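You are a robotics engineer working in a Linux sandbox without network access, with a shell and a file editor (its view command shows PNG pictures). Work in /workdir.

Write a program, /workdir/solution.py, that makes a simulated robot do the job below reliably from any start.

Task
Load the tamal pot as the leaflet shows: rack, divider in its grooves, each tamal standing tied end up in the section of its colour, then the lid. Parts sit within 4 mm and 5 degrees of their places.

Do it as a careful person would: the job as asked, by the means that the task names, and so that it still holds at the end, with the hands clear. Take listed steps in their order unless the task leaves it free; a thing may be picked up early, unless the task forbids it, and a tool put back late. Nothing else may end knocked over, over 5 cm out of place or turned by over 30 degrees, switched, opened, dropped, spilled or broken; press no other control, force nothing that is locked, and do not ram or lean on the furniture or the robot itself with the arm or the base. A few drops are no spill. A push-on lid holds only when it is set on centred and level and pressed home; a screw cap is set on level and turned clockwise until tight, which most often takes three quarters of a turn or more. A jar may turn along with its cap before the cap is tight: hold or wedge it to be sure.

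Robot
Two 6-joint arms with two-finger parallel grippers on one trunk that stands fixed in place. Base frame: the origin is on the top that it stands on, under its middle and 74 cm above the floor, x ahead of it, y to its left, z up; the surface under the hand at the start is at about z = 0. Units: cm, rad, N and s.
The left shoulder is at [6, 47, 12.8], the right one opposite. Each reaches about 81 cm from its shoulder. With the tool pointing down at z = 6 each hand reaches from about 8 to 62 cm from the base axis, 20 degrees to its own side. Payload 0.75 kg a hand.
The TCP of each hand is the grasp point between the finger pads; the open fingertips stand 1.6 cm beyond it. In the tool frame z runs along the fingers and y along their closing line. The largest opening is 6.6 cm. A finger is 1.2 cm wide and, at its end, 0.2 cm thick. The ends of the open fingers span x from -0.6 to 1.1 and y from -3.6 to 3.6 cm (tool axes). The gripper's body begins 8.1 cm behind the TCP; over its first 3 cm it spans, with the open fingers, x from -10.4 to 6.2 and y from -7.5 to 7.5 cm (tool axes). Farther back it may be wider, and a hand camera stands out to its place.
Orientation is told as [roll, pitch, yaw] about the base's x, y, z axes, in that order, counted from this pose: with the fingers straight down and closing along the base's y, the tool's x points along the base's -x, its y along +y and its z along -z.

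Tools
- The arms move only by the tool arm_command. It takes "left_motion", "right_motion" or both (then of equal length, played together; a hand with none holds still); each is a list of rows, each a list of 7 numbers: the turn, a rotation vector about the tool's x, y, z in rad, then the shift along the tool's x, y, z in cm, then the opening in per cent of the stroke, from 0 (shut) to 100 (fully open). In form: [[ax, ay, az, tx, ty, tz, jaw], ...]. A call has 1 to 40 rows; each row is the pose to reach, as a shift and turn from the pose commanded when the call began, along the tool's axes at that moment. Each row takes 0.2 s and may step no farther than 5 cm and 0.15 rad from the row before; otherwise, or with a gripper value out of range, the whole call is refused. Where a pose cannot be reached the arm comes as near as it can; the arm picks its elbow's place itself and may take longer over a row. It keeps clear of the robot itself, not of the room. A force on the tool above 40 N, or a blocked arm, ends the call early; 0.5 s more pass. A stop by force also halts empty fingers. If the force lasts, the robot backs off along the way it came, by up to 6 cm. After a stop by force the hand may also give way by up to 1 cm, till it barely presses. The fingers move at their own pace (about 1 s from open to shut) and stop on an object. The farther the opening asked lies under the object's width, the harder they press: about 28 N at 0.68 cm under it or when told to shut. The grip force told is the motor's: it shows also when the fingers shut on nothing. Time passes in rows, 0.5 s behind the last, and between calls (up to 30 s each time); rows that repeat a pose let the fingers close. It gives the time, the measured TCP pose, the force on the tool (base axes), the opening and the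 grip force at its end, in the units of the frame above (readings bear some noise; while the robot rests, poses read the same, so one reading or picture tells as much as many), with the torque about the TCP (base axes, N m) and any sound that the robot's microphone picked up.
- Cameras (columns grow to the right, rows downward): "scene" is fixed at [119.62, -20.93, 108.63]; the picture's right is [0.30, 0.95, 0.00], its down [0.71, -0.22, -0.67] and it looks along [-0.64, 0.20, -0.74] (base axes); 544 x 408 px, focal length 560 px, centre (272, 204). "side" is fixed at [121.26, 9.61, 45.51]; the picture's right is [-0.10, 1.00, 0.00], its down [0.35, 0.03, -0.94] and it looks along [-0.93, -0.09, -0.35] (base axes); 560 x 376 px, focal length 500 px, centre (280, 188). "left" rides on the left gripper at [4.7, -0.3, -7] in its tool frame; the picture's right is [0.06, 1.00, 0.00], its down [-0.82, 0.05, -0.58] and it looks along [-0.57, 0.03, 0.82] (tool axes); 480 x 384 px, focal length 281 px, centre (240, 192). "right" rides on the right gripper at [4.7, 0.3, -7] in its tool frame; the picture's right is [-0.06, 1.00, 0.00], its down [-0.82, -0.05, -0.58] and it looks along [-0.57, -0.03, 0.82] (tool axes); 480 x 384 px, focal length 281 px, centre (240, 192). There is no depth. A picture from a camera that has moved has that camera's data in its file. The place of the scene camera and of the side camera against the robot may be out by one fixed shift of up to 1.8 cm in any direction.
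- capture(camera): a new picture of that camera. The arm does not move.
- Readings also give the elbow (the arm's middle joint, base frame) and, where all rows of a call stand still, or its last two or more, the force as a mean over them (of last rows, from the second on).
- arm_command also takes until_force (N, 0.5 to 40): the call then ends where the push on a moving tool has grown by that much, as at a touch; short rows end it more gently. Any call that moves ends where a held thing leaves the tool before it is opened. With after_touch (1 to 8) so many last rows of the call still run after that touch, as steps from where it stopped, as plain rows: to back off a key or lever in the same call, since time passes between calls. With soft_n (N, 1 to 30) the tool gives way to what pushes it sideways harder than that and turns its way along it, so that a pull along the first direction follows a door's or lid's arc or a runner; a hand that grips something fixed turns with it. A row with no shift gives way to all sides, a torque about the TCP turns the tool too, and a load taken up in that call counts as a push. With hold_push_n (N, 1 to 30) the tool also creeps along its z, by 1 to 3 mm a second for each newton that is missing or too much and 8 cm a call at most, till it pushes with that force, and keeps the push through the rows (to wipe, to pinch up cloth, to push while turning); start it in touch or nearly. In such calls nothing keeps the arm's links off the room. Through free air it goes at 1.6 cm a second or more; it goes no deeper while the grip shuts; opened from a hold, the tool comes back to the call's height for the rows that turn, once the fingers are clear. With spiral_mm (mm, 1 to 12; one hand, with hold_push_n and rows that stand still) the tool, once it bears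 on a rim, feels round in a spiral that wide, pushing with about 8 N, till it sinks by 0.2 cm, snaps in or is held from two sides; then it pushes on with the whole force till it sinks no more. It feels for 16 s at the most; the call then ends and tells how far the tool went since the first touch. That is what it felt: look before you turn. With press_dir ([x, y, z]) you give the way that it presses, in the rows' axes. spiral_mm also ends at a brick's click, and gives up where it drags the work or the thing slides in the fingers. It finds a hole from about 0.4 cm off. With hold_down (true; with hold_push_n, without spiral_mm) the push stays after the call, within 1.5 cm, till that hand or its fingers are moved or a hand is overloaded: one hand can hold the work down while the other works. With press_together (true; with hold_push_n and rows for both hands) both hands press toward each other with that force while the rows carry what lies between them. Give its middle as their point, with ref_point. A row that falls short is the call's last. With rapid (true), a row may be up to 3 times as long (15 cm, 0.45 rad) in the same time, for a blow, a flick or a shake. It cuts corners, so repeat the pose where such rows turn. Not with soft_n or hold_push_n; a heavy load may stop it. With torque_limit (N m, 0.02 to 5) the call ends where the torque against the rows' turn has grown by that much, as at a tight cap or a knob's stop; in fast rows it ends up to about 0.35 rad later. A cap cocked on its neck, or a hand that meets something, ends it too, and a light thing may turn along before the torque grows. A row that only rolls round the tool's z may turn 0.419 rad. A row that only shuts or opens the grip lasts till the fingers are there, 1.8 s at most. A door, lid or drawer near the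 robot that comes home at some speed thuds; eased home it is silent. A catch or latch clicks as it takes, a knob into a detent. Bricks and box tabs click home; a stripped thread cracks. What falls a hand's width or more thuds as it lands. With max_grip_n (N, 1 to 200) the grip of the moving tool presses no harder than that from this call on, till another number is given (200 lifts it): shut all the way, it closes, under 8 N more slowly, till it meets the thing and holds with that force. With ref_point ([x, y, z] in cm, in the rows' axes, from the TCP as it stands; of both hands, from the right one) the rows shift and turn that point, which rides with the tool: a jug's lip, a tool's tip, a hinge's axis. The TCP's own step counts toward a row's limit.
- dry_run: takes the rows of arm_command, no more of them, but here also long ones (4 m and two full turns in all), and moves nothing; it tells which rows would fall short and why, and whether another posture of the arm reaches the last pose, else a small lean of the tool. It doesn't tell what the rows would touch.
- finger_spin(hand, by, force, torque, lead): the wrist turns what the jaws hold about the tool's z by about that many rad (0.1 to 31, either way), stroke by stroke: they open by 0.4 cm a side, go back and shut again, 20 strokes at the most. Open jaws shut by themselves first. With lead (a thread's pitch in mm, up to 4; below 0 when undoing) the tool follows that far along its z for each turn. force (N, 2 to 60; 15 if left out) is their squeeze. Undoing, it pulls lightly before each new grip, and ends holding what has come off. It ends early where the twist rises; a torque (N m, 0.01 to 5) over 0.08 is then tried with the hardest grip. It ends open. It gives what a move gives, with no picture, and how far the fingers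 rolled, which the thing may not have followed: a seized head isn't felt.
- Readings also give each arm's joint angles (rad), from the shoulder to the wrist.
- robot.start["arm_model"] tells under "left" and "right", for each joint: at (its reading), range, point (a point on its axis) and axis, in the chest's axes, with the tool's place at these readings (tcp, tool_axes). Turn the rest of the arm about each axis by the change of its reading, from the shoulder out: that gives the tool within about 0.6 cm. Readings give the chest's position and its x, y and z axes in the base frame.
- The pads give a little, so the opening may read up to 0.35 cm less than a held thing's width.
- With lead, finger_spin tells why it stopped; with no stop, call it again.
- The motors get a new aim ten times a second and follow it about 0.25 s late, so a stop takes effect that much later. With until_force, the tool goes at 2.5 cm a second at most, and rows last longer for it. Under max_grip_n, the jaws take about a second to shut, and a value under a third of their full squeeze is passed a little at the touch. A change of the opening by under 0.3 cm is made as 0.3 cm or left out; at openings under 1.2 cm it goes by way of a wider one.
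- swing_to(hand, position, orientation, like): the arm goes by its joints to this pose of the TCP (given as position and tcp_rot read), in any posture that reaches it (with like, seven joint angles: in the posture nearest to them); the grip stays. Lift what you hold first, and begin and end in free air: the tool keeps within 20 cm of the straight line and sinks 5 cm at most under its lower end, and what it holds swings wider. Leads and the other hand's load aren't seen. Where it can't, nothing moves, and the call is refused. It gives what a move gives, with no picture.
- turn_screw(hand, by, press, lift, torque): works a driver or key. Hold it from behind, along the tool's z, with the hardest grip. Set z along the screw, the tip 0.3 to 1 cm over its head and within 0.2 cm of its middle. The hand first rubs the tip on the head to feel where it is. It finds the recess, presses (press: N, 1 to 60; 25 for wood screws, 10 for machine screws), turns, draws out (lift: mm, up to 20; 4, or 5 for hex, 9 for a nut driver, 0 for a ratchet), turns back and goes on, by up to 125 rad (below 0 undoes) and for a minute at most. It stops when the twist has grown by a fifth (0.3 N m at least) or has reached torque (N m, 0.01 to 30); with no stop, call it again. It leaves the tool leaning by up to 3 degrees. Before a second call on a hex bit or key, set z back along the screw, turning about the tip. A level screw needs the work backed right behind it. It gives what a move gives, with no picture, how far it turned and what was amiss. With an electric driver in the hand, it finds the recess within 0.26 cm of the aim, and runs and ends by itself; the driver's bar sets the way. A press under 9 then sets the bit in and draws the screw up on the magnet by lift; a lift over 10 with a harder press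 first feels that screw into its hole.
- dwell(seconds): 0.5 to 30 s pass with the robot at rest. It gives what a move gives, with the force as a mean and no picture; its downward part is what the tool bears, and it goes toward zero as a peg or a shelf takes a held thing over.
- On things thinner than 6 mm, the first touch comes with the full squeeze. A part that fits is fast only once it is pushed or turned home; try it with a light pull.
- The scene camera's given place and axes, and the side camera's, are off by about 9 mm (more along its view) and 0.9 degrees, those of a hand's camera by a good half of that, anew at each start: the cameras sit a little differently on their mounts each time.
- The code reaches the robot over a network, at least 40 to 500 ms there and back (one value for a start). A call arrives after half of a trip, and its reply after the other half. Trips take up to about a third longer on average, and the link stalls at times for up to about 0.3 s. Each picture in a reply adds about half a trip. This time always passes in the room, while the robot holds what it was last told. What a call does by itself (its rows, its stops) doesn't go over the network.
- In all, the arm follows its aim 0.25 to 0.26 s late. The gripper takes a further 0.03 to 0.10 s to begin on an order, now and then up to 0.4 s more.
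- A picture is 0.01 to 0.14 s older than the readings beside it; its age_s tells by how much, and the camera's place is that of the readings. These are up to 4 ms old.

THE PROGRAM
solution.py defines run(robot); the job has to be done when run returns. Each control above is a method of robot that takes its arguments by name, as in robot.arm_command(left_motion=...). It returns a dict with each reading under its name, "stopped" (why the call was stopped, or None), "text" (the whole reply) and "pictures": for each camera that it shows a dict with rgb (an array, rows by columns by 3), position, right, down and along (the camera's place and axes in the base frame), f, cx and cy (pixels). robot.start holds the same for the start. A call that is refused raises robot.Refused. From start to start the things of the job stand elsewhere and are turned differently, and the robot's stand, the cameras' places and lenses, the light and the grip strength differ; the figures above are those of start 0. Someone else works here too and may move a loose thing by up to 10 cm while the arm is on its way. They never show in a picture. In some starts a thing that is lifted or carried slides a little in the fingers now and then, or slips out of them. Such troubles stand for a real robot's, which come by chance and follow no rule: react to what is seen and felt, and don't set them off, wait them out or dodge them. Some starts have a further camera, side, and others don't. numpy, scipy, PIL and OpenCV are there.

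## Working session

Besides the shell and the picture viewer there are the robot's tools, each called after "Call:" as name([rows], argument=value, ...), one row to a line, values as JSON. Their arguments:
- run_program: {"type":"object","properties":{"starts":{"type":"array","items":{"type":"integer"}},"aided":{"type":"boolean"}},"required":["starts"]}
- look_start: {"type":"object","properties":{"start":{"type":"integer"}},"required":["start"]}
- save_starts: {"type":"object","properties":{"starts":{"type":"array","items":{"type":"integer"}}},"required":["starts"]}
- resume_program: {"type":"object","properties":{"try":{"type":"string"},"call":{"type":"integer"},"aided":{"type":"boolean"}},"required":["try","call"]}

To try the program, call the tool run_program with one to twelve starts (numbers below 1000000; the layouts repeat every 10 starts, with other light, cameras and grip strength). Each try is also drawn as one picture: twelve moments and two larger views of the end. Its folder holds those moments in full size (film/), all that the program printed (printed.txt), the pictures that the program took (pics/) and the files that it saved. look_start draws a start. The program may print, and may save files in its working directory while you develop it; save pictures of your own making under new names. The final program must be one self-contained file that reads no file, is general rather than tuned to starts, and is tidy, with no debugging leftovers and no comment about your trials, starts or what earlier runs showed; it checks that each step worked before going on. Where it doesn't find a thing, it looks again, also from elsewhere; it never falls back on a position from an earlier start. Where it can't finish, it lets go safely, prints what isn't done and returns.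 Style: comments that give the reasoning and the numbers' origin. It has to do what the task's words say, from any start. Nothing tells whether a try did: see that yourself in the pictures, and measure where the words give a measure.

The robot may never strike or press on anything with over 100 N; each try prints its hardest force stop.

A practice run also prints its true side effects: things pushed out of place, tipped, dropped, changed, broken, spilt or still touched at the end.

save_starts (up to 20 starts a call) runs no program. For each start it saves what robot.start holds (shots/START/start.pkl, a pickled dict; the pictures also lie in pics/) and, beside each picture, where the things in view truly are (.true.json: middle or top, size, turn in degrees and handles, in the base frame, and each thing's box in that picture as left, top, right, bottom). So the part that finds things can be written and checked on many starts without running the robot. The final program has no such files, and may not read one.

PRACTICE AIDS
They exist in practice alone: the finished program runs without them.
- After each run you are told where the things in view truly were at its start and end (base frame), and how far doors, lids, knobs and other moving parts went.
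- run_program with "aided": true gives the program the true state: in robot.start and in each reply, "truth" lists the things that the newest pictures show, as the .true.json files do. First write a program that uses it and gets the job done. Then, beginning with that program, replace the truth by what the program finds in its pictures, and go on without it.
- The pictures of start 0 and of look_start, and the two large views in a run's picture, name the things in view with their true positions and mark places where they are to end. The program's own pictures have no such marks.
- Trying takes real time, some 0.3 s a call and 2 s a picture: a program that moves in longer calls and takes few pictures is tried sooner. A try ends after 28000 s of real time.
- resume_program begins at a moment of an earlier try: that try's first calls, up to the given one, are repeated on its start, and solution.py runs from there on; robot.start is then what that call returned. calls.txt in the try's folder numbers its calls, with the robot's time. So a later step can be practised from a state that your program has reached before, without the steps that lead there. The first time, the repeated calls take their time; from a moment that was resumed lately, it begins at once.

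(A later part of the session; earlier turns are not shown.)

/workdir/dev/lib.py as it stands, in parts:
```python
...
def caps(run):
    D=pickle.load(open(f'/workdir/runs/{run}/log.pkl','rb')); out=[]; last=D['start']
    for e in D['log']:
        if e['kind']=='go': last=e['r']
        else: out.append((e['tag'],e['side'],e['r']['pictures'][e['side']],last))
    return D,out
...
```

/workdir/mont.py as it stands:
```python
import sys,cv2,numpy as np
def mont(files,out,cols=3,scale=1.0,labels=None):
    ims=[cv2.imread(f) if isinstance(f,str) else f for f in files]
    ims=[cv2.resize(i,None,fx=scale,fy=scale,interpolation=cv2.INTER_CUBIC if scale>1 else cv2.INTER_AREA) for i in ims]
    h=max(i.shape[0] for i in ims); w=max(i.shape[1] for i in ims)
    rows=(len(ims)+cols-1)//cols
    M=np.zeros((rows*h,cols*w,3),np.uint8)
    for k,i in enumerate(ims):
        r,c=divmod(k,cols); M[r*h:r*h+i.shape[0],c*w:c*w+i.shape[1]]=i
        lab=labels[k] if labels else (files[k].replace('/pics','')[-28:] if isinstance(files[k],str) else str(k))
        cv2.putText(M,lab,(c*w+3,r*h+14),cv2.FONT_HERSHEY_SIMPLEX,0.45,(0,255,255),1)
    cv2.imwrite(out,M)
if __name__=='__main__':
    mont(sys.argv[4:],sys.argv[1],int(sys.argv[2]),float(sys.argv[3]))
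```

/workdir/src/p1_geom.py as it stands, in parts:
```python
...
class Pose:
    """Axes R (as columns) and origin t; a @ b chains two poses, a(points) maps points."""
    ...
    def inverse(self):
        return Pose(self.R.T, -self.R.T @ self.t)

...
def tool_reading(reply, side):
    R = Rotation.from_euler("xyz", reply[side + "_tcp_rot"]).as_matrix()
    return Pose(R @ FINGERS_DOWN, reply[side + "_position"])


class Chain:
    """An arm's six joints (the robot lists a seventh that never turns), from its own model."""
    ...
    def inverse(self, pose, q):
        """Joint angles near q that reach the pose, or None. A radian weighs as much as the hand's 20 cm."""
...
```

```bash
cd /workdir && cat dev/lib.py dev/explib.py dev/t9.py dev/dims.py dev/e2.py
```

```text
import glob as _g,sys,pickle,json,time
sys.path.insert(0,'/workdir')
from mont import mont
exec(compile(''.join(open(f).read() for f in sorted(_g.glob('/workdir/src/p[1-9]*.py'))),'src','exec'))
np.set_printoptions(precision=2,suppress=True,linewidth=170)
def caps(run):
    D=pickle.load(open(f'/workdir/runs/{run}/log.pkl','rb')); out=[]; last=D['start']
    for e in D['log']:
        if e['kind']=='go': last=e['r']
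        else: out.append((e['tag'],e['side'],e['r']['pictures'][e['side']],last))
    return D,out
COL=[(0,255,255),(0,0,255),(255,255,0),(0,255,0),(255,0,255),(255,128,0),(0,128,255),(0,0,255)]
def overlay(S,pic,things,scale=2,poses=None,crop=None):
    im=cv2.resize((pic.rgb[...,::-1]**0.85*255).astype(np.uint8),None,fx=scale,fy=scale,interpolation=cv2.INTER_CUBIC)
    for i,t in enumerate(things):
        pose=poses[i] if poses else t.pose
        o=S.visible(pic,t,pose); at,n,d=S.drawn(pic,o,pose); cl=pic.clear(at)|(t is pic.fingers)
        for a,b,k,c in zip(at,n,o.kind,cl):
            if not np.all(np.abs(a)<2000): continue
            p=(a+.5)*scale-.5
            cv2.line(im,tuple(np.int32(p*16)),tuple(np.int32((p+(0 if k>=LINE else 3)*b)*16)),COL[k] if c else (128,128,128),2 if k>=LINE else 1,cv2.LINE_AA,4)
    return im
import numpy as np, pickle, time
from scipy.spatial.transform import Rotation as Rot
DOWN=np.diag([-1.,1,-1])
def rpy(r): return Rot.from_euler('xyz',r).as_matrix()@DOWN
def ori(yaw=0,pitch=0,roll=0): return rpy(np.radians([roll,pitch,yaw]))
LOG=[]
def slim(r):
    o={k:v for k,v in r.items() if k not in('pictures',)}
    o['pictures']={c:dict(p) for c,p in r.get('pictures',{}).items()}
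    return o
class Arm:
    def __init__(s,robot,side):
        s.robot=robot; s.side=side; s.take(robot.start); s.cp=s.p.copy(); s.cR=s.R.copy(); s.jaw=min(100,s.gap/6.6*100)
    def take(s,r):
        s.r=r; s.p=np.array(r[s.side+'_position']); s.R=rpy(r[s.side+'_tcp_rot']); s.gap=r[s.side+'_finger_gap']; s.F=np.array(r[s.side+'_force'])
    def rows(s,p,R,jaw,v=3.5,w=0.12,hold=1):
        d=s.cR.T@(np.array(p)-s.cp); a=Rot.from_matrix(s.cR.T@R).as_rotvec()
        n=int(max(1,np.ceil(max(np.linalg.norm(d)/v,np.linalg.norm(a)/w))))
        rows=[[*(a*k/n),*(d*k/n),jaw] for k in range(1,n+1)]
        return [[float(x) for x in r] for r in rows+[rows[-1]]*hold]
    def go(s,p=None,R=None,jaw=None,v=3.5,w=0.12,hold=1,tag='',**kw):
        p=s.cp if p is None else np.array(p,float); R=s.cR if R is None else R
        if jaw is not None: s.jaw=jaw
        rows=s.rows(p,R,s.jaw,v,w,hold)
        if len(rows)>40:
            s.go((p+s.cp)/2,s.cR@Rot.from_rotvec(Rot.from_matrix(s.cR.T@R).as_rotvec()/2).as_matrix(),None,v,w,0,**kw); return s.go(p,R,None,v,w,hold,tag,**kw)
        r=s.robot.arm_command(**{s.side+'_motion':rows},**kw)
        s.take(r); s.cp=p.copy(); s.cR=R.copy()
        e=Rot.from_matrix(s.R@R.T).as_rotvec()
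        print(tag,s.side,'t',r['t'],'cmd',p.round(2),'err',(s.p-p).round(2),np.degrees(e).round(1),'F',s.F,'gap',s.gap,r[s.side+'_gripper_force'],'stop',r['stopped'],list(r['pictures']))
        if r['stopped']: print(r['text']); s.cp=s.p.copy(); s.cR=s.R.copy()
        LOG.append(dict(kind='go',side=s.side,tag=tag,p=p,R=R,r=slim(r)))
        return r
    def dry(s,p,R):
        d=s.cR.T@(np.array(p)-s.cp); a=Rot.from_matrix(s.cR.T@R).as_rotvec()
        r=s.robot.dry_run(**{s.side+'_motion':[[float(x) for x in (*a,*d,s.jaw)]]})
        print('dry',s.side,p,r['text'][:400]); return r
def cap(robot,cam,tag=''):
    r=robot.capture(camera=cam); LOG.append(dict(kind='cap',side=cam,tag=tag,r=slim(r))); return r
def save(robot):
    pickle.dump(dict(start=slim(robot.start),log=LOG),open('log.pkl','wb'))
from dims import *
D,C=caps('004_start4')
pot,rack,div,lid=Pot('pot'),Rack('rack'),Divider('div'),Lid('lid')
lid.SHOULDER_Z=4.1; lid.FLANGE_Z=1.18; div.VANE=7.4; lid.FOOT=8.13; lid.SHOULDER=7.6; lid.FLANGE=8.8; lid.KNOB=1.3; div.LENGTH=8.45; div.HUB=.88; rack.DECK=2.6; rack.DISCS=(); rack.RADIUS=7.75; rack.HOLES=(2.17,4.19,6.2)
pot.BEAD=8.9; pot.TUBES=((8.65,0,11.5),); lid.TUBES=((7.8, 1.2, 2.5), (7.5, 2.5, 4.0), (1.2, 6.2, 7.3))
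if len(sys.argv)>1: Hand.REST=Hand.REST*4
for it in range(3):
    B=Belief(); H={s:Hand(B,D['start'],s) for s in('left','right')}; F={s:Fingers(H[s]) for s in H}; S=DimSight(B)
    for t,xy,yaw in((pot,(27.95,-1.1),225),(rack,(42.8,-18),135),(div,(50.74,1.18),105),(lid,(62.8,-16.8),0)):
        t.frame=Frame(B,Pose(turn_z(yaw),(*xy,1.2)),spread_of([.04,.04,.01],.01,.1)); S.things.append(t)
    S.setup({pot:[(n,.2) for n in('BEAD','BEAD_Z','BAND_R','BAND_LOW')]+[('BAND_HIGH',.08),('BAND_HALF',1)],rack:[('DECK',.4),('RADIUS',.1),('HOLES.0',.1),('HOLES.1',.1),('HOLES.2',.1),('POST',.1)],
       div:[('LENGTH',.2),('VANE',.3),('HUB',.1),('HEIGHT',.03)],lid:[(n,.3) for n in('FLANGE_Z','FOOT','SHOULDER','SHOULDER_Z','KNOB','KNOB_LOW')]+[('FLANGE',.1),('HEIGHT',.1)],
       **{F[s]:[('TIP_NEAR.0',.001)] for s in F}})
    seen=set(); ims=[];labs=[]
    for tag,side,data,last in C:
        h=H[side]; h.read(last); h.follow(camera_reading(data)@h.mount.inverse(),h.q)
        pic=Picture(data,h.camera,F[side])
        if side not in seen:
            seen.add(side); B.x[h.camera.block][:3]={'right':[.44,.29,-.55],'left':[.18,.1,-.47]}[side]
            for k in range(2): 
                P=B.P.copy(); S.fit(pic,{F[side]:h.pose}); 
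                if k==0: B.P=P
        t={'rac':rack,'pot':pot,'div':div,'lid':lid}.get(tag[:3])
        if t is None: continue
        sc,pose=S.search(pic,t,t.pose,2,3 if t.SYMMETRY else 0)
        x,P=B.x.copy(),B.P.copy(); S.fit(pic,{t:pose}); g={o:o.pose for o in S.things}
        g={o:p for o,p in g.items() if pic.clear(pic.project(p(S.visible(pic,o,p).points))).sum()>25}
        x1=B.x.copy(); cam1=pic.camera.pose; B.x,B.P=x,P; move=pic.camera.pose@cam1.inverse()
        r=S.fit(pic,{o:move@p for o,p in g.items()}|({F[side]:h.pose} if tag in('rack6','pot7','pot1','div3') else {}))
        if it==2:
            print(tag,{o.name:round(float(v),2) for o,v in r.items()},'surprise %.1f'%S.surprise,np.degrees(B.x[h.rest]))
            if tag in('rack1','lid0','lid2','div0','pot5','pot7','div4','div5','rack12'): ims.append(overlay(S,pic,S.things+[F[side]],1.3)); labs.append(tag)
    S.report() if it==2 else [S.apply(t) for t in S.things]
    if it<2: continue
    for s,h in H.items(): print(s,np.degrees(B.x[h.offset]),np.degrees(B.x[h.sag])*10,B.x[h.camera.block][:3],np.degrees(B.x[h.camera.block][3:]))
    print([t.pose.t for t in S.things])
mont(ims,'../tmp/m.png',3,1,labs)
from lib import *
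_oi=Outline.__init__
def oi(self,curves): _oi(self,curves); self.index=np.arange(len(self.points))
Outline.__init__=oi
class DimSight(Sight):
    def setup(s,spec):
        s.spec={}
        for t,items in spec.items():
            s.spec[t]=[]
            for name,sd in items:
                k=None
                if '.' in name: name,k=name.split('.'); k=int(k)
                v=getattr(t,name); s.spec[t].append((name,k,v if k is None else v[k],s.belief.add([sd]).start))
    def apply(s,t,bump=None):
        for name,k,v0,i in s.spec.get(t,[]):
            v=v0+s.belief.x[i]+(0.01 if i==bump else 0)
            if k is not None: l=list(getattr(t,name)); l[k]=v; v=tuple(l)
            setattr(t,name,v)
    def measure(s,pic,t,pose,reach):
        s.apply(t); p=Sight.measure(s,pic,t,pose,reach); eye=pose.inverse()(pic.camera.pose.t); o=t.outline(eye)
        idx=[int(np.argmin(norm(o.points-P)+10*(o.curve!=c))) for P,c in zip(p['points'],p['curve'])]
        p['base']=p['points'].copy(); p['x0']=s.belief.x.copy(); p['dP']={}
        for name,k,v0,i in s.spec.get(t,[]):
            s.apply(t,i); o2=t.outline(eye); j=np.searchsorted(o2.index,o.index[idx]).clip(0,len(o2.index)-1)
            p['dP'][i]=(o2.points[j]-o.points[idx])/0.01*(o2.index[j]==o.index[idx])[:,None]
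        s.apply(t); return p
    def misses(s,pic,p):
        p['points']=p['base']+sum(d*(s.belief.x[i]-p['x0'][i]) for i,d in p['dP'].items())
        m,J=Sight.misses(s,pic,p); pose=p['thing'].pose; a=pic.project(pose(p['points']))
        for i,d in p['dP'].items(): J[:,i]=np.sum((pic.project(pose(p['points']+0.01*d))-a)*p['normals'],1)/0.01
        return m,J
    def report(s):
        for t,l in s.spec.items():
            s.apply(t); print(t.name,' '.join('%s%s=%.2f(%.2f)'%(n,'' if k is None else k,v0+s.belief.x[i],np.sqrt(s.belief.P[i,i])) for n,k,v0,i in l))
def okpath(A,K,p,R):
    q=np.array(A.r[A.side+'_joint angles'])[Kin.J]; a=logrot(A.cR.T@R)
    for u in np.linspace(0,1,12)[1:]:
        q=K.ik(A.cp+(np.array(p)-A.cp)*u,A.cR@rotvec(a*u),q)
        if q is None: return False
        if q[2]<0.3 or (A.side=='right' and K.fk(q)[2][2][2]<min(33,A.r['right_elbow'][2]-0.3)): return False
    return True
def run(robot):
    try:
        R=Arm(robot,'right'); L=Arm(robot,'left'); K={s:Kin(robot.start,s) for s in('left','right')}
        def v(A,p,yaw,tilt,tag,roll=0,pic=True,**kw):
            M=hand(yaw,tilt,roll)
            if not okpath(A,K[A.side],p,M): print('SKIP',tag,p,yaw,tilt); return
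            A.go(p,M,tag=tag,hold=2,**kw)
            if pic: cap(robot,A.side,tag)
        v(R,[30,-12,26],20,0,'via',pic=False)
        for i,(p,y,t) in enumerate([([37,-22,22],30,0),([38,-21,18],30,0),([39,-20,18],45,-15),([33,-24,17],30,15),([38,-21,18],30,0),([36,-18,20],0,0),([42,-24,20],90,0),([46,-24,19],130,0),([47,-18,19],170,10),([42,-24,20],90,0),([38,-21,18],30,0),([38,-13,20],-45,0),([42,-12,20],-85,0),([38,-21,18],30,0)]):
            v(R,p,y,t,f'rack{i}')
        for i,d in enumerate([[.1,0,0],[.2,0,0],[.4,0,0],[.8,0,0],[.4,0,0],[0,0,0],[0,.2,0],[0,.5,0],[0,0,0],[0,0,.2],[0,0,.5],[0,0,0],[0,0,-.5],[0,0,0]]):
            v(R,np.array([38,-21,18])+d,30,0,f'step{i}',pic=i in(3,5,7,10,12))
        for j in (50,20,0,100): R.go(jaw=j,hold=5); cap(robot,'right',f'jaw{j}')
        v(R,[44,-20,20],20,10,'via',pic=False)
        v(R,[52,-20,17],20,15,'lid0'); v(R,[57,-19,14],20,28,'lid1'); v(R,[56,-20,10],25,45,'lid2'); v(R,[52,-20,17],20,15,'via',pic=False)
        v(R,[44,-10,20],60,15,'div0'); v(R,[36,-12,24],60,10,'via',pic=False)
        v(R,[25,-9,24],65,0,'pot0'); v(R,[26,-6,19],65,0,'pot1'); v(R,[26,-7,20],65,-10,'pot2'); v(R,[22,-4,20],20,0,'pot3'); v(R,[30,-7,20],110,0,'pot4'); v(R,[26,-4,13],65,0,'pot5'); v(R,[26,-6,22],65,0,'via',pic=False)
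        v(R,[36,-22,27],30,0,'via',pic=False)
        v(L,[26,12,25],-65,5,'via',pic=False)
        v(L,[25,6,22],-65,0,'pot6');v(L,[26,4,18],-65,0,'pot7');v(L,[22,2,19],-20,0,'pot8');v(L,[31,5,19],-110,0,'pot9')
        v(L,[38,14,22],-45,5,'via',pic=False)
        v(L,[42,11,18],-45,5,'div1'); v(L,[44,8,15],-45,12,'div2'); v(L,[44,6,14],-15,15,'div3');v(L,[47,11,14],-75,15,'div4'); v(L,[38,14,9],-45,45,'div5');v(L,[38,14,22],-45,10,'via',pic=False)
        v(L,[24,30,22],-135,0,'via',pic=False)
        v(L,[18,24,22],-135,0,'tray0'); v(L,[16,22,22],-135,-15,'tray1'); v(L,[25,30,14],-135,20,'tray2'); v(L,[26,32,10],-135,45,'tray3'); v(L,[22,28,22],-135,0,'via',pic=False)
        for j in (50,20,0,100): L.go(jaw=j,hold=5); cap(robot,'left',f'jaw{j}')
    finally: save(robot)
```

View /workdir/start0/pics/000_scene.png

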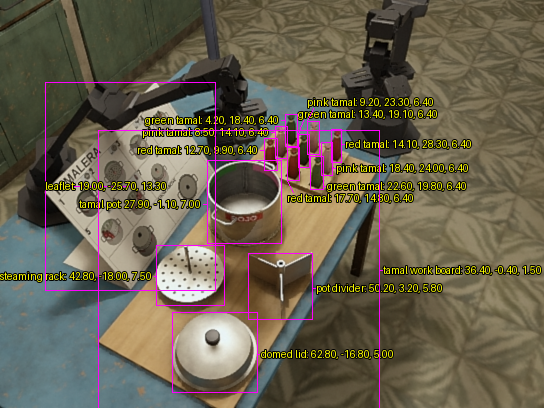

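```bash
cd /workdir && ls runs/004_start4 runs/004_start4/pics | head -90; cat shots/0/pics/*scene.true.json | head -c 3500; cat mont.py
```

```text
runs/004_start4:
calls.txt
film
film.png
log.pkl
pics
printed.txt
solution.py

runs/004_start4/pics:
000_left.json
000_left.png
000_right.json
000_right.png
000_scene.json
000_scene.png
000_side.json
000_side.png
003_right.json
003_right.png
006_right.json
006_right.png
008_right.json
008_right.png
010_right.json
010_right.png
013_right.json
013_right.png
015_right.json
015_right.png
018_right.json
018_right.png
020_right.json
020_right.png
023_right.json
023_right.png
025_right.json
025_right.png
028_right.json
028_right.png
030_right.json
030_right.png
033_right.json
033_right.png
039_right.json
039_right.png
042_right.json
042_right.png
046_right.json
046_right.png
050_right.json
050_right.png
054_right.json
054_right.png
058_right.json
058_right.png
060_right.json
060_right.png
063_right.json
063_right.png
065_right.json
065_right.png
069_right.json
069_right.png
071_right.json
071_right.png
074_right.json
074_right.png
077_right.json
077_right.png
081_right.json
081_right.png
084_right.json
084_right.png
086_right.json
086_right.png
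088_right.json
088_right.png
091_right.json
091_right.png
094_right.json
094_right.png
100_left.json
100_left.png
102_left.json
102_left.png
105_left.json
105_left.png
107_left.json
107_left.png
{"time_s": 0.0, "things": [{"name": "steaming rack", "centre": [42.8, -18.0, 7.5], "size": [15.5, 15.3, 12.5], "yaw": 135.0, "tilt": 0, "foot_top_z": [1.2, 13.7], "box": [156, 245, 224, 305]}, {"name": "pot divider", "centre": [50.2, 3.2, 5.8], "size": [14.6, 12.7, 9.2], "yaw": -165.0, "tilt": 0, "foot_top_z": [1.2, 10.4], "box": [248, 253, 312, 319]}, {"name": "green tamal", "centre": [13.4, 19.1, 6.4], "size": [3.6, 2.8, 10.4], "yaw": 135.0, "tilt": 0, "foot_top_z": [1.2, 11.6], "box": [298, 134, 309, 167]}, {"name": "green tamal", "centre": [22.6, 19.8, 6.4], "size": [3.6, 2.8, 10.4], "yaw": 135.0, "tilt": 0, "foot_top_z": [1.2, 11.6], "box": [310, 156, 323, 189]}, {"name": "green tamal", "centre": [4.2, 18.4, 6.4], "size": [3.6, 2.8, 10.4], "yaw": 135.0, "tilt": 0, "foot_top_z": [1.2, 11.6], "box": [285, 114, 297, 146]}, {"name": "red tamal", "centre": [14.1, 28.3, 6.4], "size": [3.6, 2.8, 10.4], "yaw": 135.0, "tilt": 0, "foot_top_z": [1.2, 11.6], "box": [331, 129, 341, 162]}, {"name": "red tamal", "centre": [12.7, 9.9, 6.4], "size": [3.6, 2.8, 10.4], "yaw": 135.0, "tilt": 0, "foot_top_z": [1.2, 11.6], "box": [264, 138, 277, 170]}, {"name": "red tamal", "centre": [17.7, 14.8, 6.4], "size": [3.6, 2.8, 10.4], "yaw": 135.0, "tilt": 0, "foot_top_z": [1.2, 11.6], "box": [287, 147, 299, 180]}, {"name": "pink tamal", "centre": [18.4, 24.0, 6.4], "size": [3.6, 2.8, 10.4], "yaw": 135.0, "tilt": 0, "foot_top_z": [1.2, 11.6], "box": [321, 142, 332, 175]}, {"name": "pink tamal", "centre": [9.2, 23.3, 6.4], "size": [3.6, 2.8, 10.4], "yaw": 135.0, "tilt": 0, "foot_top_z": [1.2, 11.6], "box":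 [307, 121, 319, 154]}, {"name": "pink tamal", "centre": [8.5, 14.1, 6.4], "size": [3.6, 2.8, 10.4], "yaw": 135.0, "tilt": 0, "foot_top_z": [1.2, 11.6], "box": [275, 126, 287, 158]}, {"name": "domed lid", "centre": [62.8, -16.8, 5.0], "size": [17.8, 17.8, 7.5], "yaw": 135.0, "tilt": 0, "foot_top_z": [1.2, 8.7], "box": [172, 312, 257, 392]}, {"name": "tamal pot", "centre": [27.9, -1.1, 7.0], "size": [23.2, 17.2, 11.5], "yaw": 135.0, "tilt": 0, "foot_top_z": [1.2, 12.7], "box": [207, 160, 281, 243]}, {"name": "tamal work board", "centre": [36.4, -0.4, 1.5], "size": [80.0, 33.0, 3.0], "yaw": 135.0, "tilt": 0, "foot_top_z": [0.0, 3.0], "box": [98, 130, 379, 408]}, {"name": "leaflet", "centre": [19.0, -25.7, 13.3], "size": [42.0, 19.3, 26.5], "yaw": 140.0, "tilt": 0, "foot_top_z": [0.0, 26.5], "box": [45, 82, 215, 290]}]}import sys,cv2,numpy as np
def mont(files,out,cols=3,scale=1.0,labels=None):
    ims=[cv2.imread(f) if isinstance(f,str) else f for f in files]
    ims=[cv2.resize(i,None,fx=scale,fy=scale,interpolation=cv2.INTER_CUBIC if scale>1 else cv2.INTER_AREA) for i in ims]
    h=max(i.shape[0] for i in ims); w=max(i.shape[1] for i in ims)
    rows=(len(ims)+cols-1)//cols
    M=np.zeros((rows*h,cols*w,3),np.uint8)
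    for k,i in enumerate(ims):
        r,c=divmod(k,cols); M[r*h:r*h+i.shape[0],c*w:c*w+i.shape[1]]=i
        lab=labels[k] if labels else (files[k].replace('/pics','')[-28:] if isinstance(files[k],str) else str(k))
        cv2.putText(M,lab,(c*w+3,r*h+14),cv2.FONT_HERSHEY_SIMPLEX,0.45,(0,255,255),1)
    cv2.imwrite(out,M)
if __name__=='__main__':
    mont(sys.argv[4:],sys.argv[1],int(sys.argv[2]),float(sys.argv[3]))
```

```bash
cd /workdir/dev && cat > v1.py <<'E'
from lib import *
D,C=caps('004_start4')
ims=[];labs=[]
for tag,side,data,last in C:
    if tag in('tray0','tray1','tray2','tray3','pot5','pot7','div4','div5','rack1'):
        ims.append(data['rgb'][...,::-1].copy()); labs.append(tag)
mont(ims,'../tmp/m.png',3,1.3,labs)
E
python3 v1.py
```

```text
(no output)
```

View /workdir/tmp/m.png

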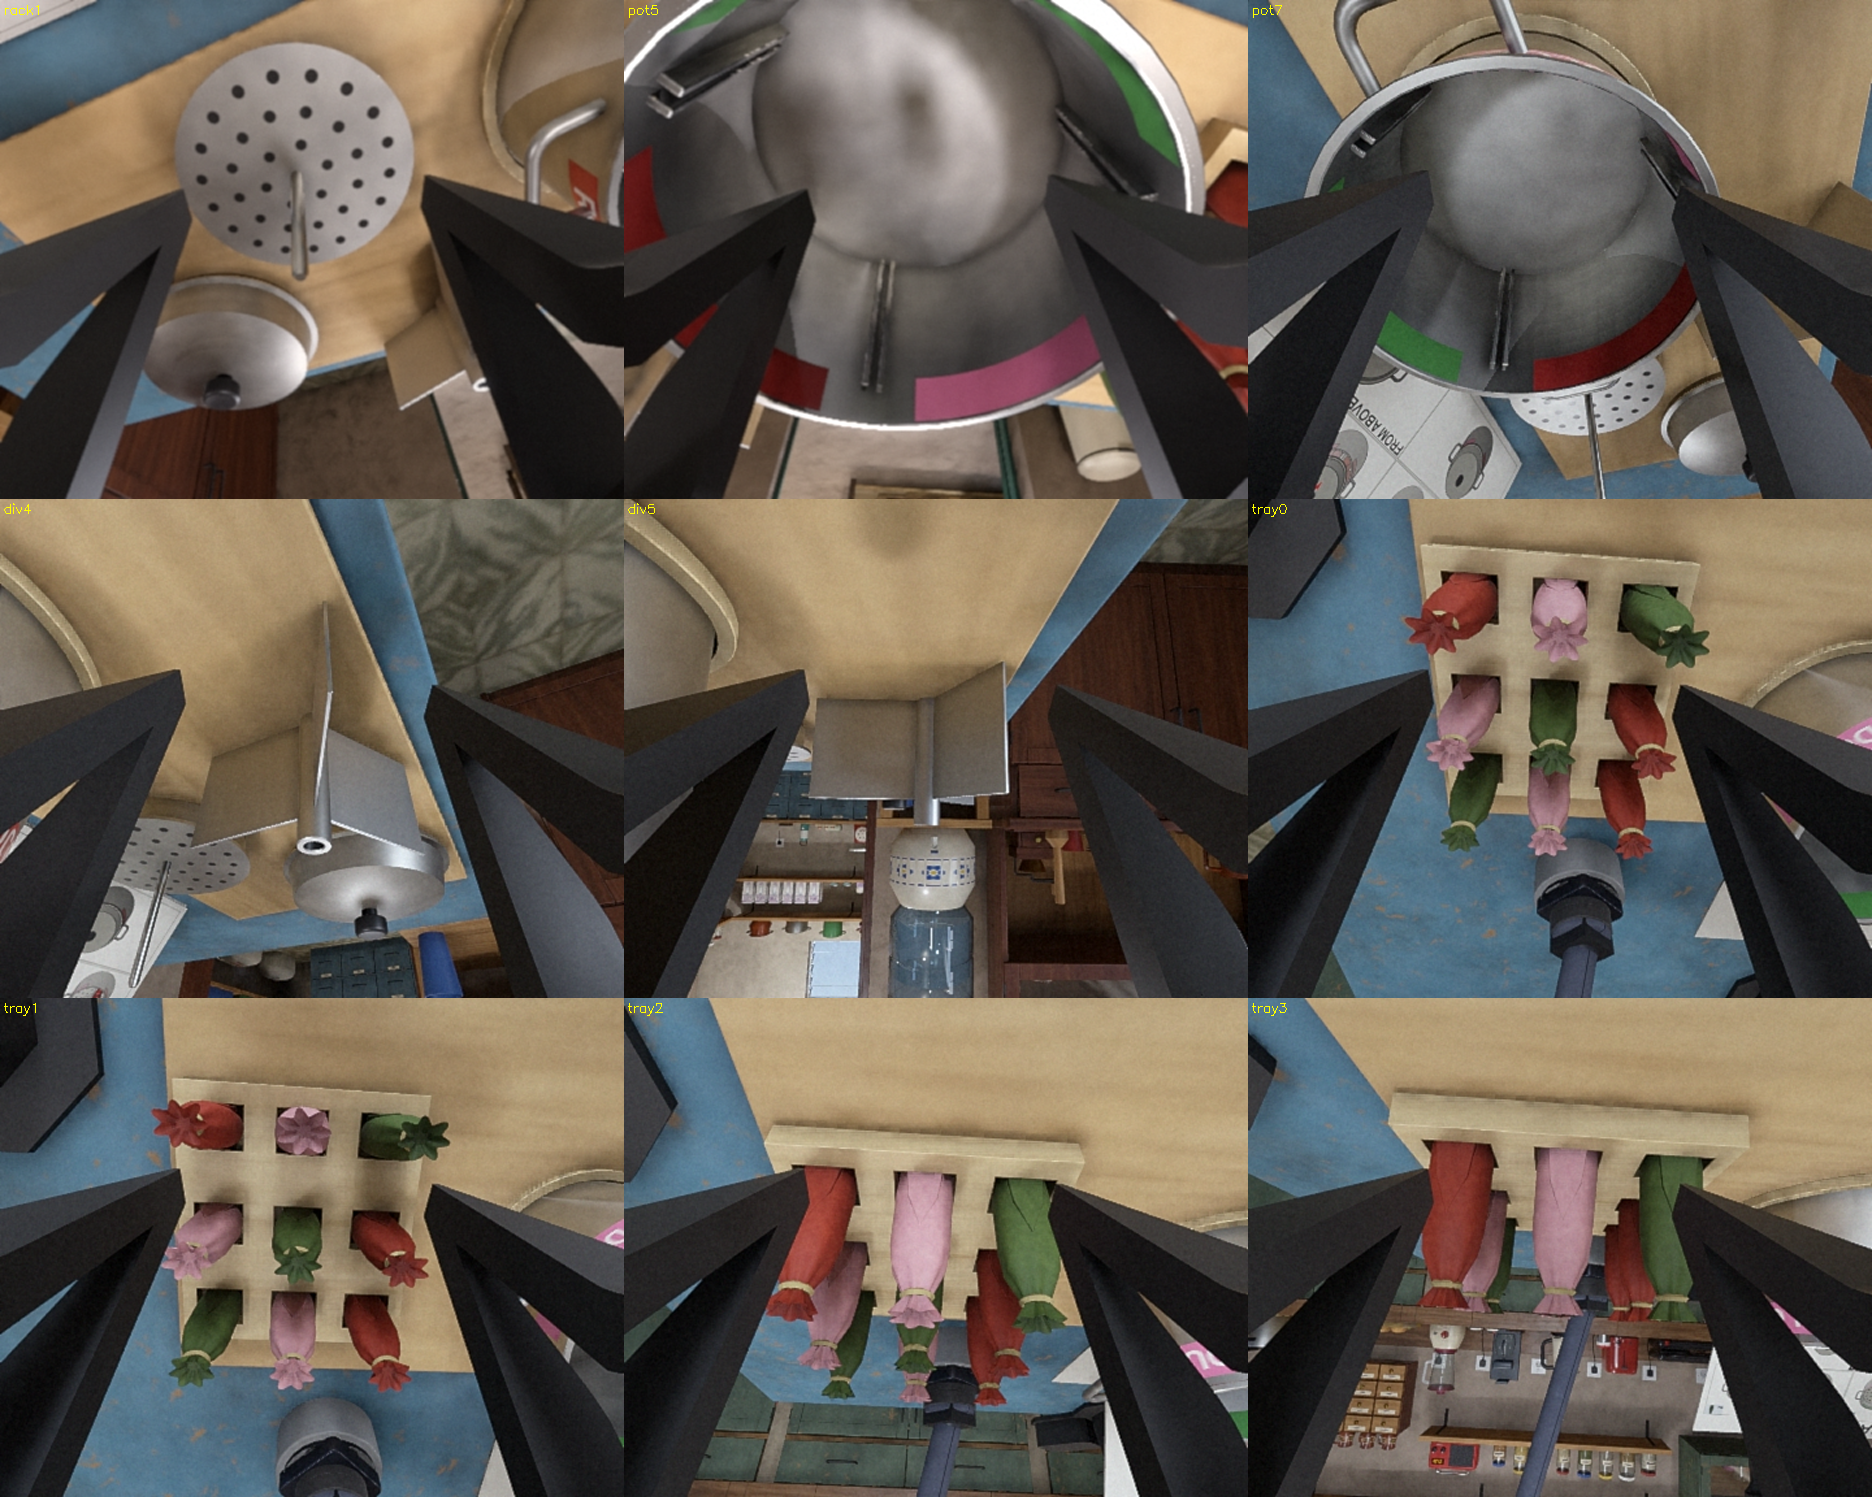

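```bash
cd /workdir/dev && cat > v2.py <<'E'
from lib import *
D,C=caps('004_start4')
st=D['start']
ch={s:Chain(st,s) for s in('left','right')}
print(ch['left'].low,ch['left'].high); print(ch['left'].at, ch['left'].axes, ch['left'].points)
prev={s:np.array(st[s+'_joint angles'])[Chain.JOINTS] for s in ch}; pt=0
for e in D['log']:
    if e['kind']!='go': continue
    s=e['side']; r=e['r']; q=ch[s].inverse(tool_reading(r,s),np.array(r[s+'_joint angles'])[Chain.JOINTS])
    qc=ch[s].inverse(Pose(e['R'],e['p']),q)
    if qc is None: print('none'); continue
    print('%-7s %s t%6.1f'%(e['tag'],s[0],r['t']),' '.join('%6.0f'%v for v in (q-prev[s])*1000),'|',' '.join('%5.1f'%v for v in (qc-q)*1000),'| F',r[s+'_force'])
    prev[s]=q
print(list(r.keys())); print(r['text'])
E
python3 v2.py
```

```text
[-3.05 -1.82  0.03 -3.05 -1.83 -3.05] [3.05 1.22 3.11 3.05 2.2  3.05]
[0.49 0.02 1.48 0.   1.66 0.49] [[ 0.    0.   -1.  ]
 [ 0.47  0.88  0.  ]
 [ 0.47  0.88  0.  ]
 [-0.88  0.47 -0.07]
 [ 0.47  0.88  0.  ]
 [ 0.02 -0.01  1.  ]] [[ 6.01 46.99  7.99]
 [ 6.01 46.99 12.79]
 [11.87 43.83 42.65]
 [29.43 34.36 44.02]
 [38.22 29.63 44.7 ]
 [38.01 29.74 34.23]]
via     r t   1.7     14   -341    517      3   -191   -317 |   3.1  -7.5  -8.2  -0.1   7.0 -11.0 | F [2.1, 3.9, 1.8]
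rack0   r t   3.6   -285    -99    267      6   -171   -467 |  -2.6 -18.7  10.4  -6.1   2.2  -9.2 | F [4.0, 1.9, 0.6]
rack1   r t   5.6      0     29     65      1   -116     -3 |   0.8   7.2   4.0  -6.6   4.1  -3.1 | F [-0.2, 0.3, 2.3]
rack2   r t   7.9      7    239   -324    -23    358   -251 |   7.6   7.1  -4.9  -7.7   1.0  -2.6 | F [-4.0, -2.7, -1.6]
rack3   r t  10.4     44   -568    797    -40   -741    319 |   3.7  -4.8   3.0  -5.4   1.1   4.5 | F [2.0, 1.7, 0.2]
rack4   r t  12.6    -50    319   -448     63    380    -74 |   0.1  17.3 -20.7  -6.5   7.4   2.2 | F [-2.0, -2.2, -1.4]
rack5   r t  15.1     81     20    -96     -2     79    602 |   5.3   9.8  -8.6  -3.5  -0.7   9.4 | F [-2.1, -2.0, -0.8]
rack6   r t  19.4   -196     35    -44      8     11  -1761 |   2.0   9.9 -13.8 -12.7   2.5   0.5 | F [-2.4, -0.9, -0.3]
rack7   r t  22.2    -45    126   -158     -1     30   -747 |   0.1  10.4  -9.7 -12.2  -0.9   3.0 | F [-3.0, -1.1, -2.1]
rack9   r t  24.9     43   -104    148     -4    -35    742 |   3.9 -12.2  -2.9  -7.5   6.9   5.4 | F [3.2, 2.1, 0.2]
rack10  r t  28.2    107    -50    123      3    -76   1149 |  10.1  -9.0   7.0  -9.7  -2.8  16.5 | F [2.1, 1.9, -0.6]
rack11  r t  32.0    135    181   -339     -3    153   1451 |   8.1   6.8  -9.6  -6.0   2.8   8.2 | F [-3.4, -4.0, -1.1]
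rack12  r t  34.7    -34    151   -248     -2     96    656 |  -1.7  13.8 -18.5  -4.4   5.6   6.2 | F [-3.5, -4.6, -1.3]
rack13  r t  39.6    -90   -331    591      3   -254  -2091 |  -0.7  -9.6   3.2  -7.7   2.5   0.6 | F [3.6, 3.3, 0.7]
step0   r t  41.4     -2     -0      2     -0     -2     -2 |   0.3  -6.6  -2.0  -7.6   5.7   1.6 | F [2.1, 2.1, 0.3]
step1   r t  42.8     -1     -0      0     -0      0     -1 |  -0.2  -3.6  -5.8  -7.6   6.5   1.1 | F [2.1, 1.4, 0.8]
step2   r t  44.1     -3     -0      1      0      0     -3 |   0.2   2.1 -14.1  -7.7   8.0   1.6 | F [-0.6, 0.2, -1.2]
step3   r t  45.5     -5      1    -18      1      7     -5 |  -0.7  11.4 -10.9  -8.4   4.8   0.6 | F [-2.7, -1.6, -0.9]
step4   r t  47.2     -0      0     -0      0      0     -0 |   5.4   0.5   4.3  -8.4   0.4   6.6 | F [-1.0, 0.3, -0.5]
step5   r t  48.6      3     -1     13     -1     -5      3 |   8.7  -8.8   5.9  -7.4   1.0   9.9 | F [2.1, 1.6, 0.5]
step6   r t  50.3      4     -0      1      0     -1      4 |   8.3  -4.5  -0.8  -7.4   3.4   9.6 | F [1.8, 0.5, 0.0]
step7   r t  51.7      4     -0     -1      1     -0      4 |  10.2   2.0  -8.9  -8.2   6.0  11.5 | F [0.7, 0.3, -0.9]
step8   r t  53.4      0     -1      8     -1     -4      0 |   0.5  -7.7  -2.4  -7.7   6.3   1.9 | F [2.3, 1.7, 0.7]
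step9   r t  54.8      0     -0     -1      1      5      1 |   0.5  -8.4  -7.2  -8.4   7.8   0.9 | F [2.0, 1.7, 0.3]
step10  r t  56.1     -1     -2     -4     -1     14     -1 |   1.1  -7.9 -12.3  -7.8   3.3   2.3 | F [-0.7, -0.7, -1.8]
step11  r t  57.9     -0     -1      1      1    -16     -0 |   1.2  -5.2   1.1  -9.3   3.5   2.7 | F [2.6, 2.5, 0.2]
step12  r t  59.2     -0     -2     15     -0    -15     -0 |   1.5  -1.5   0.3  -9.0   2.5   3.1 | F [2.3, 2.1, 0.9]
step13  r t  61.0     -0      0     -1     -0     11     -0 |   2.0  -4.0 -12.4  -8.5   7.5   3.5 | F [0.0, -0.3, -1.0]
        r t  63.3      1      0     -2     -2      1      2 |   0.9  -4.2 -10.3  -6.4   6.4   1.1 | F [-0.4, -0.3, -1.8]
        r t  66.0     -0     -2      0      2      2     -2 |   1.2  -2.7 -10.5  -8.5   4.4   2.6 | F [0.0, -0.6, -0.9]
        r t  68.6     -1      1     -3     -0     -1     -1 |   1.8  -3.4  -7.5  -8.0   5.0   3.1 | F [1.0, 0.5, -0.4]
        r t  71.7      0     -2      1     -0     -1      1 |   1.3  -1.8  -8.2  -7.7   6.2   2.6 | F [0.8, -0.1, -0.6]
via     r t  73.8    -46     54   -146    -46    -77    124 |   4.4  11.3 -14.0 -12.6   0.4  15.3 | F [-2.9, -2.1, -1.3]
lid0    r t  75.6    -84    189   -173     -4   -103    -66 |  -0.6  13.5 -20.9 -11.7   2.9  -4.3 | F [-4.4, -2.5, -0.6]
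lid1    r t  77.5    -17     43     59    -51   -337      4 |  -2.9  14.1   5.0 -12.8 -11.5   6.6 | F [0.3, -0.4, 1.7]
lid2    r t  79.6    -13    -88    455    -80   -643     10 |  -6.8 -14.9   7.4 -20.4  -8.7  13.2 | F [2.7, 2.3, -0.3]
via     r t  82.2     17     54   -527    133    980    -29 |  11.3   4.1  -7.7 -12.9   2.1  10.6 | F [-2.5, -1.4, -1.2]
div0    r t  84.5    201     -1    -96    123    107   -501 |   3.5  -0.3  -3.0  -3.5  -1.8  -7.5 | F [-3.1, -2.4, -2.1]
via     r t  86.7    107   -191    161    -42    106     96 |   1.1 -10.6  -4.3  -5.6  12.1   6.8 | F [2.8, 3.3, 1.2]
pot0    r t  88.6    263    -18     12    -45    179    179 |  -2.1   0.8 -17.2   5.1  11.5  -0.1 | F [-0.4, 0.9, -0.9]
pot1    r t  90.6      7     96     -0     -2   -108     11 |   0.7  13.2 -10.3   6.9   4.2  -0.8 | F [0.0, -2.0, 0.4]
pot2    r t  92.5      0    105   -182     -0    252     -1 |  -7.3  12.4 -15.9   2.5   9.0  -8.0 | F [-2.8, -3.7, -1.4]
pot3    r t  95.4     98    -68    118      3   -209    879 |   0.1 -13.6   3.6   4.9  -0.2   4.2 | F [0.9, 3.7, 1.5]
pot4    r t  99.8   -177      7    -30      1     16  -1743 |  -6.3   9.8 -13.2   3.1   0.8  -8.0 | F [-2.6, -3.3, -1.6]
pot5    r t 102.7     93     47    139      1   -201    874 |   5.2   6.8  12.4   2.9  -6.1   8.3 | F [0.3, 0.1, 1.1]
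via     r t 104.8     -9    -60   -151     -1    245    -10 |  -4.7 -12.8 -13.3   4.4   5.2  -0.7 | F [0.2, 1.3, -2.0]
via     r t 107.2   -428   -233    152     15     68    183 |   0.8  -6.1 -10.2 -10.4   8.9   4.7 | F [1.8, 1.2, 0.1]
via     l t 110.4    559     62    -79     -3    -81   -564 |  -5.3   7.3 -13.6  10.7  -3.3 -12.6 | F [-0.7, 2.4, -2.4]
pot6    l t 111.9     86    236   -230     -9     76     79 |  -2.6   6.9 -16.6  12.0   4.5  -3.1 | F [-1.8, 4.6, -1.0]
pot7    l t 113.9     -0     80      1      0    -85      1 |  -3.7   9.2 -10.2  12.0   0.9  -5.2 | F [-1.3, 1.0, 0.2]
pot8    l t 116.8     90     30    -73     -0     47    876 |  -0.3  -6.1   6.0  13.0  -4.7  -1.8 | F [0.9, 0.2, 0.3]
pot9    l t 121.1   -189     38    -62      0     24  -1762 |  -6.4   3.4  -8.6  11.8   0.6  -5.5 | F [-1.4, 3.6, -0.3]
via     l t 124.7   -232   -163    173      6    -89    893 |  -6.9 -15.7   3.9   4.5  -0.6   3.6 | F [2.3, -3.8, 1.8]
div1    l t 126.2    -17    172   -164      0    -17     -7 |  -6.4   4.5   1.8   5.5  -9.6  -5.9 | F [-4.2, 3.0, -1.3]
div2    l t 128.2      1     51     21     -0   -197      2 |   6.6   1.2  12.9   2.6 -15.5   6.6 | F [0.1, 0.3, -0.1]
div3    l t 130.7     81     61    -45   -151    -13    625 |   2.9  -0.9  -0.3   1.9  -6.0   4.3 | F [-2.8, 3.6, -1.2]
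div4    l t 134.0   -207    -44     92    307    -36  -1294 |  -3.2 -10.7  -0.7  10.9  -2.7 -13.2 | F [-2.2, 0.7, -0.9]
div5    l t 137.0    135   -437   1052   -356  -1196    874 |   5.7 -18.5   3.0  46.7   6.3 -39.4 | F [2.3, -1.5, -1.1]
via     l t 139.7     -0    116   -852    192   1343   -188 |   0.4   0.6   1.5   9.9  -8.9  -7.1 | F [-2.6, 3.3, -1.3]
via     l t 143.7    -48   -590    657     10     93  -1612 |   3.9  -2.6   2.1   1.9   7.5 -11.4 | F [2.3, -2.4, 0.9]
tray0   l t 145.5    340     33    -22    -10     -0    324 |  -3.0   4.1  -9.6  11.4   1.9  -1.7 | F [-0.4, 1.3, -1.8]
tray1   l t 147.6    269    115    -80   -221    110    269 |  -8.5   2.2 -11.5  12.4   2.2  -7.7 | F [0.0, 3.4, -2.1]
tray2   l t 150.3   -882    -29    299    568   -312   -977 |  -7.7   6.9   5.1   6.6   6.9 -12.7 | F [-0.1, -0.6, 1.0]
tray3   l t 152.7   -311    261     37    286    124   -466 |  -3.7  12.5   5.5  -3.0   5.0  -2.7 | F [0.9, -0.1, 1.1]
via     l t 155.6    704   -382   -218   -625     80    956 |  -1.8   2.3 -16.3   4.3   6.6  -3.2 | F [-0.8, 1.3, -1.4]
        l t 158.0      0     -0     -2     -2      1      0 |  -2.0   2.6 -14.2   6.5   6.0  -3.5 | F [0.1, 0.1, -0.6]
        l t 160.5      0     -1     -1     -0      2     -1 |  -2.4   3.4 -13.2   6.5   4.2  -2.9 | F [-0.6, 0.7, -1.5]
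        l t 163.0     -1      0     -2      2      1      1 |  -1.8   3.2 -11.0   4.6   3.3  -4.2 | F [-0.3, 0.6, -0.7]
        l t 166.1      1     -0     -1     -4      3     -1 |  -3.1   3.7 -10.1   8.5   0.6  -3.7 | F [0.0, 1.5, -1.8]
['stopped', 'text', 't', 'left_position', 'left_tcp_rot', 'left_force', 'left_mean force', 'left_ft_torque', 'left_finger_gap', 'left_gripper_force', 'left_joint angles', 'left_elbow', 'right_position', 'right_tcp_rot', 'right_force', 'right_mean force', 'right_ft_torque', 'right_finger_gap', 'right_gripper_force', 'right_joint angles', 'right_elbow', "left joints allow a turn about the tool's z of", 'chest position', 'chest axes', 'truth', 'pictures']
t: 166.1
left_position: [21.92, 28.24, 21.79]
left_tcp_rot: [-0.005, 0.009, -2.356]
left_force: [0.0, 1.5, -1.8]
left_mean force: [-0.49, 0.76, -1.3]
left_ft_torque: [0.01, -0.04, -0.03]
left_finger_gap: 6.59
left_gripper_force: 0.0
left_joint angles: [0.874, -0.368, 0.0, 1.977, -0.009, 1.538, -1.482]
left_elbow: [2.61, 51.03, 42.91]
right_position: [35.88, -21.96, 26.88]
right_tcp_rot: [0.012, 0.0, 0.526]
right_force: [1.3, 0.5, 0.4]
right_mean force: [0.37, 0.42, -0.1]
right_ft_torque: [0.01, -0.01, -0.03]
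right_finger_gap: 6.59
right_gripper_force: 0.1
right_joint angles: [0.691, 0.115, 0.0, 1.292, 0.012, 1.733, 0.168]
right_elbow: [13.2, -41.0, 41.9]
left joints allow a turn about the tool's z of: [1.571, -4.538]
chest position: [0.0, -0.01, 12.79]
chest axes: [[1.0, 0.0, 0.0], [0.0, 1.0, 0.0], [0.0, 0.0, 1.0]]
```

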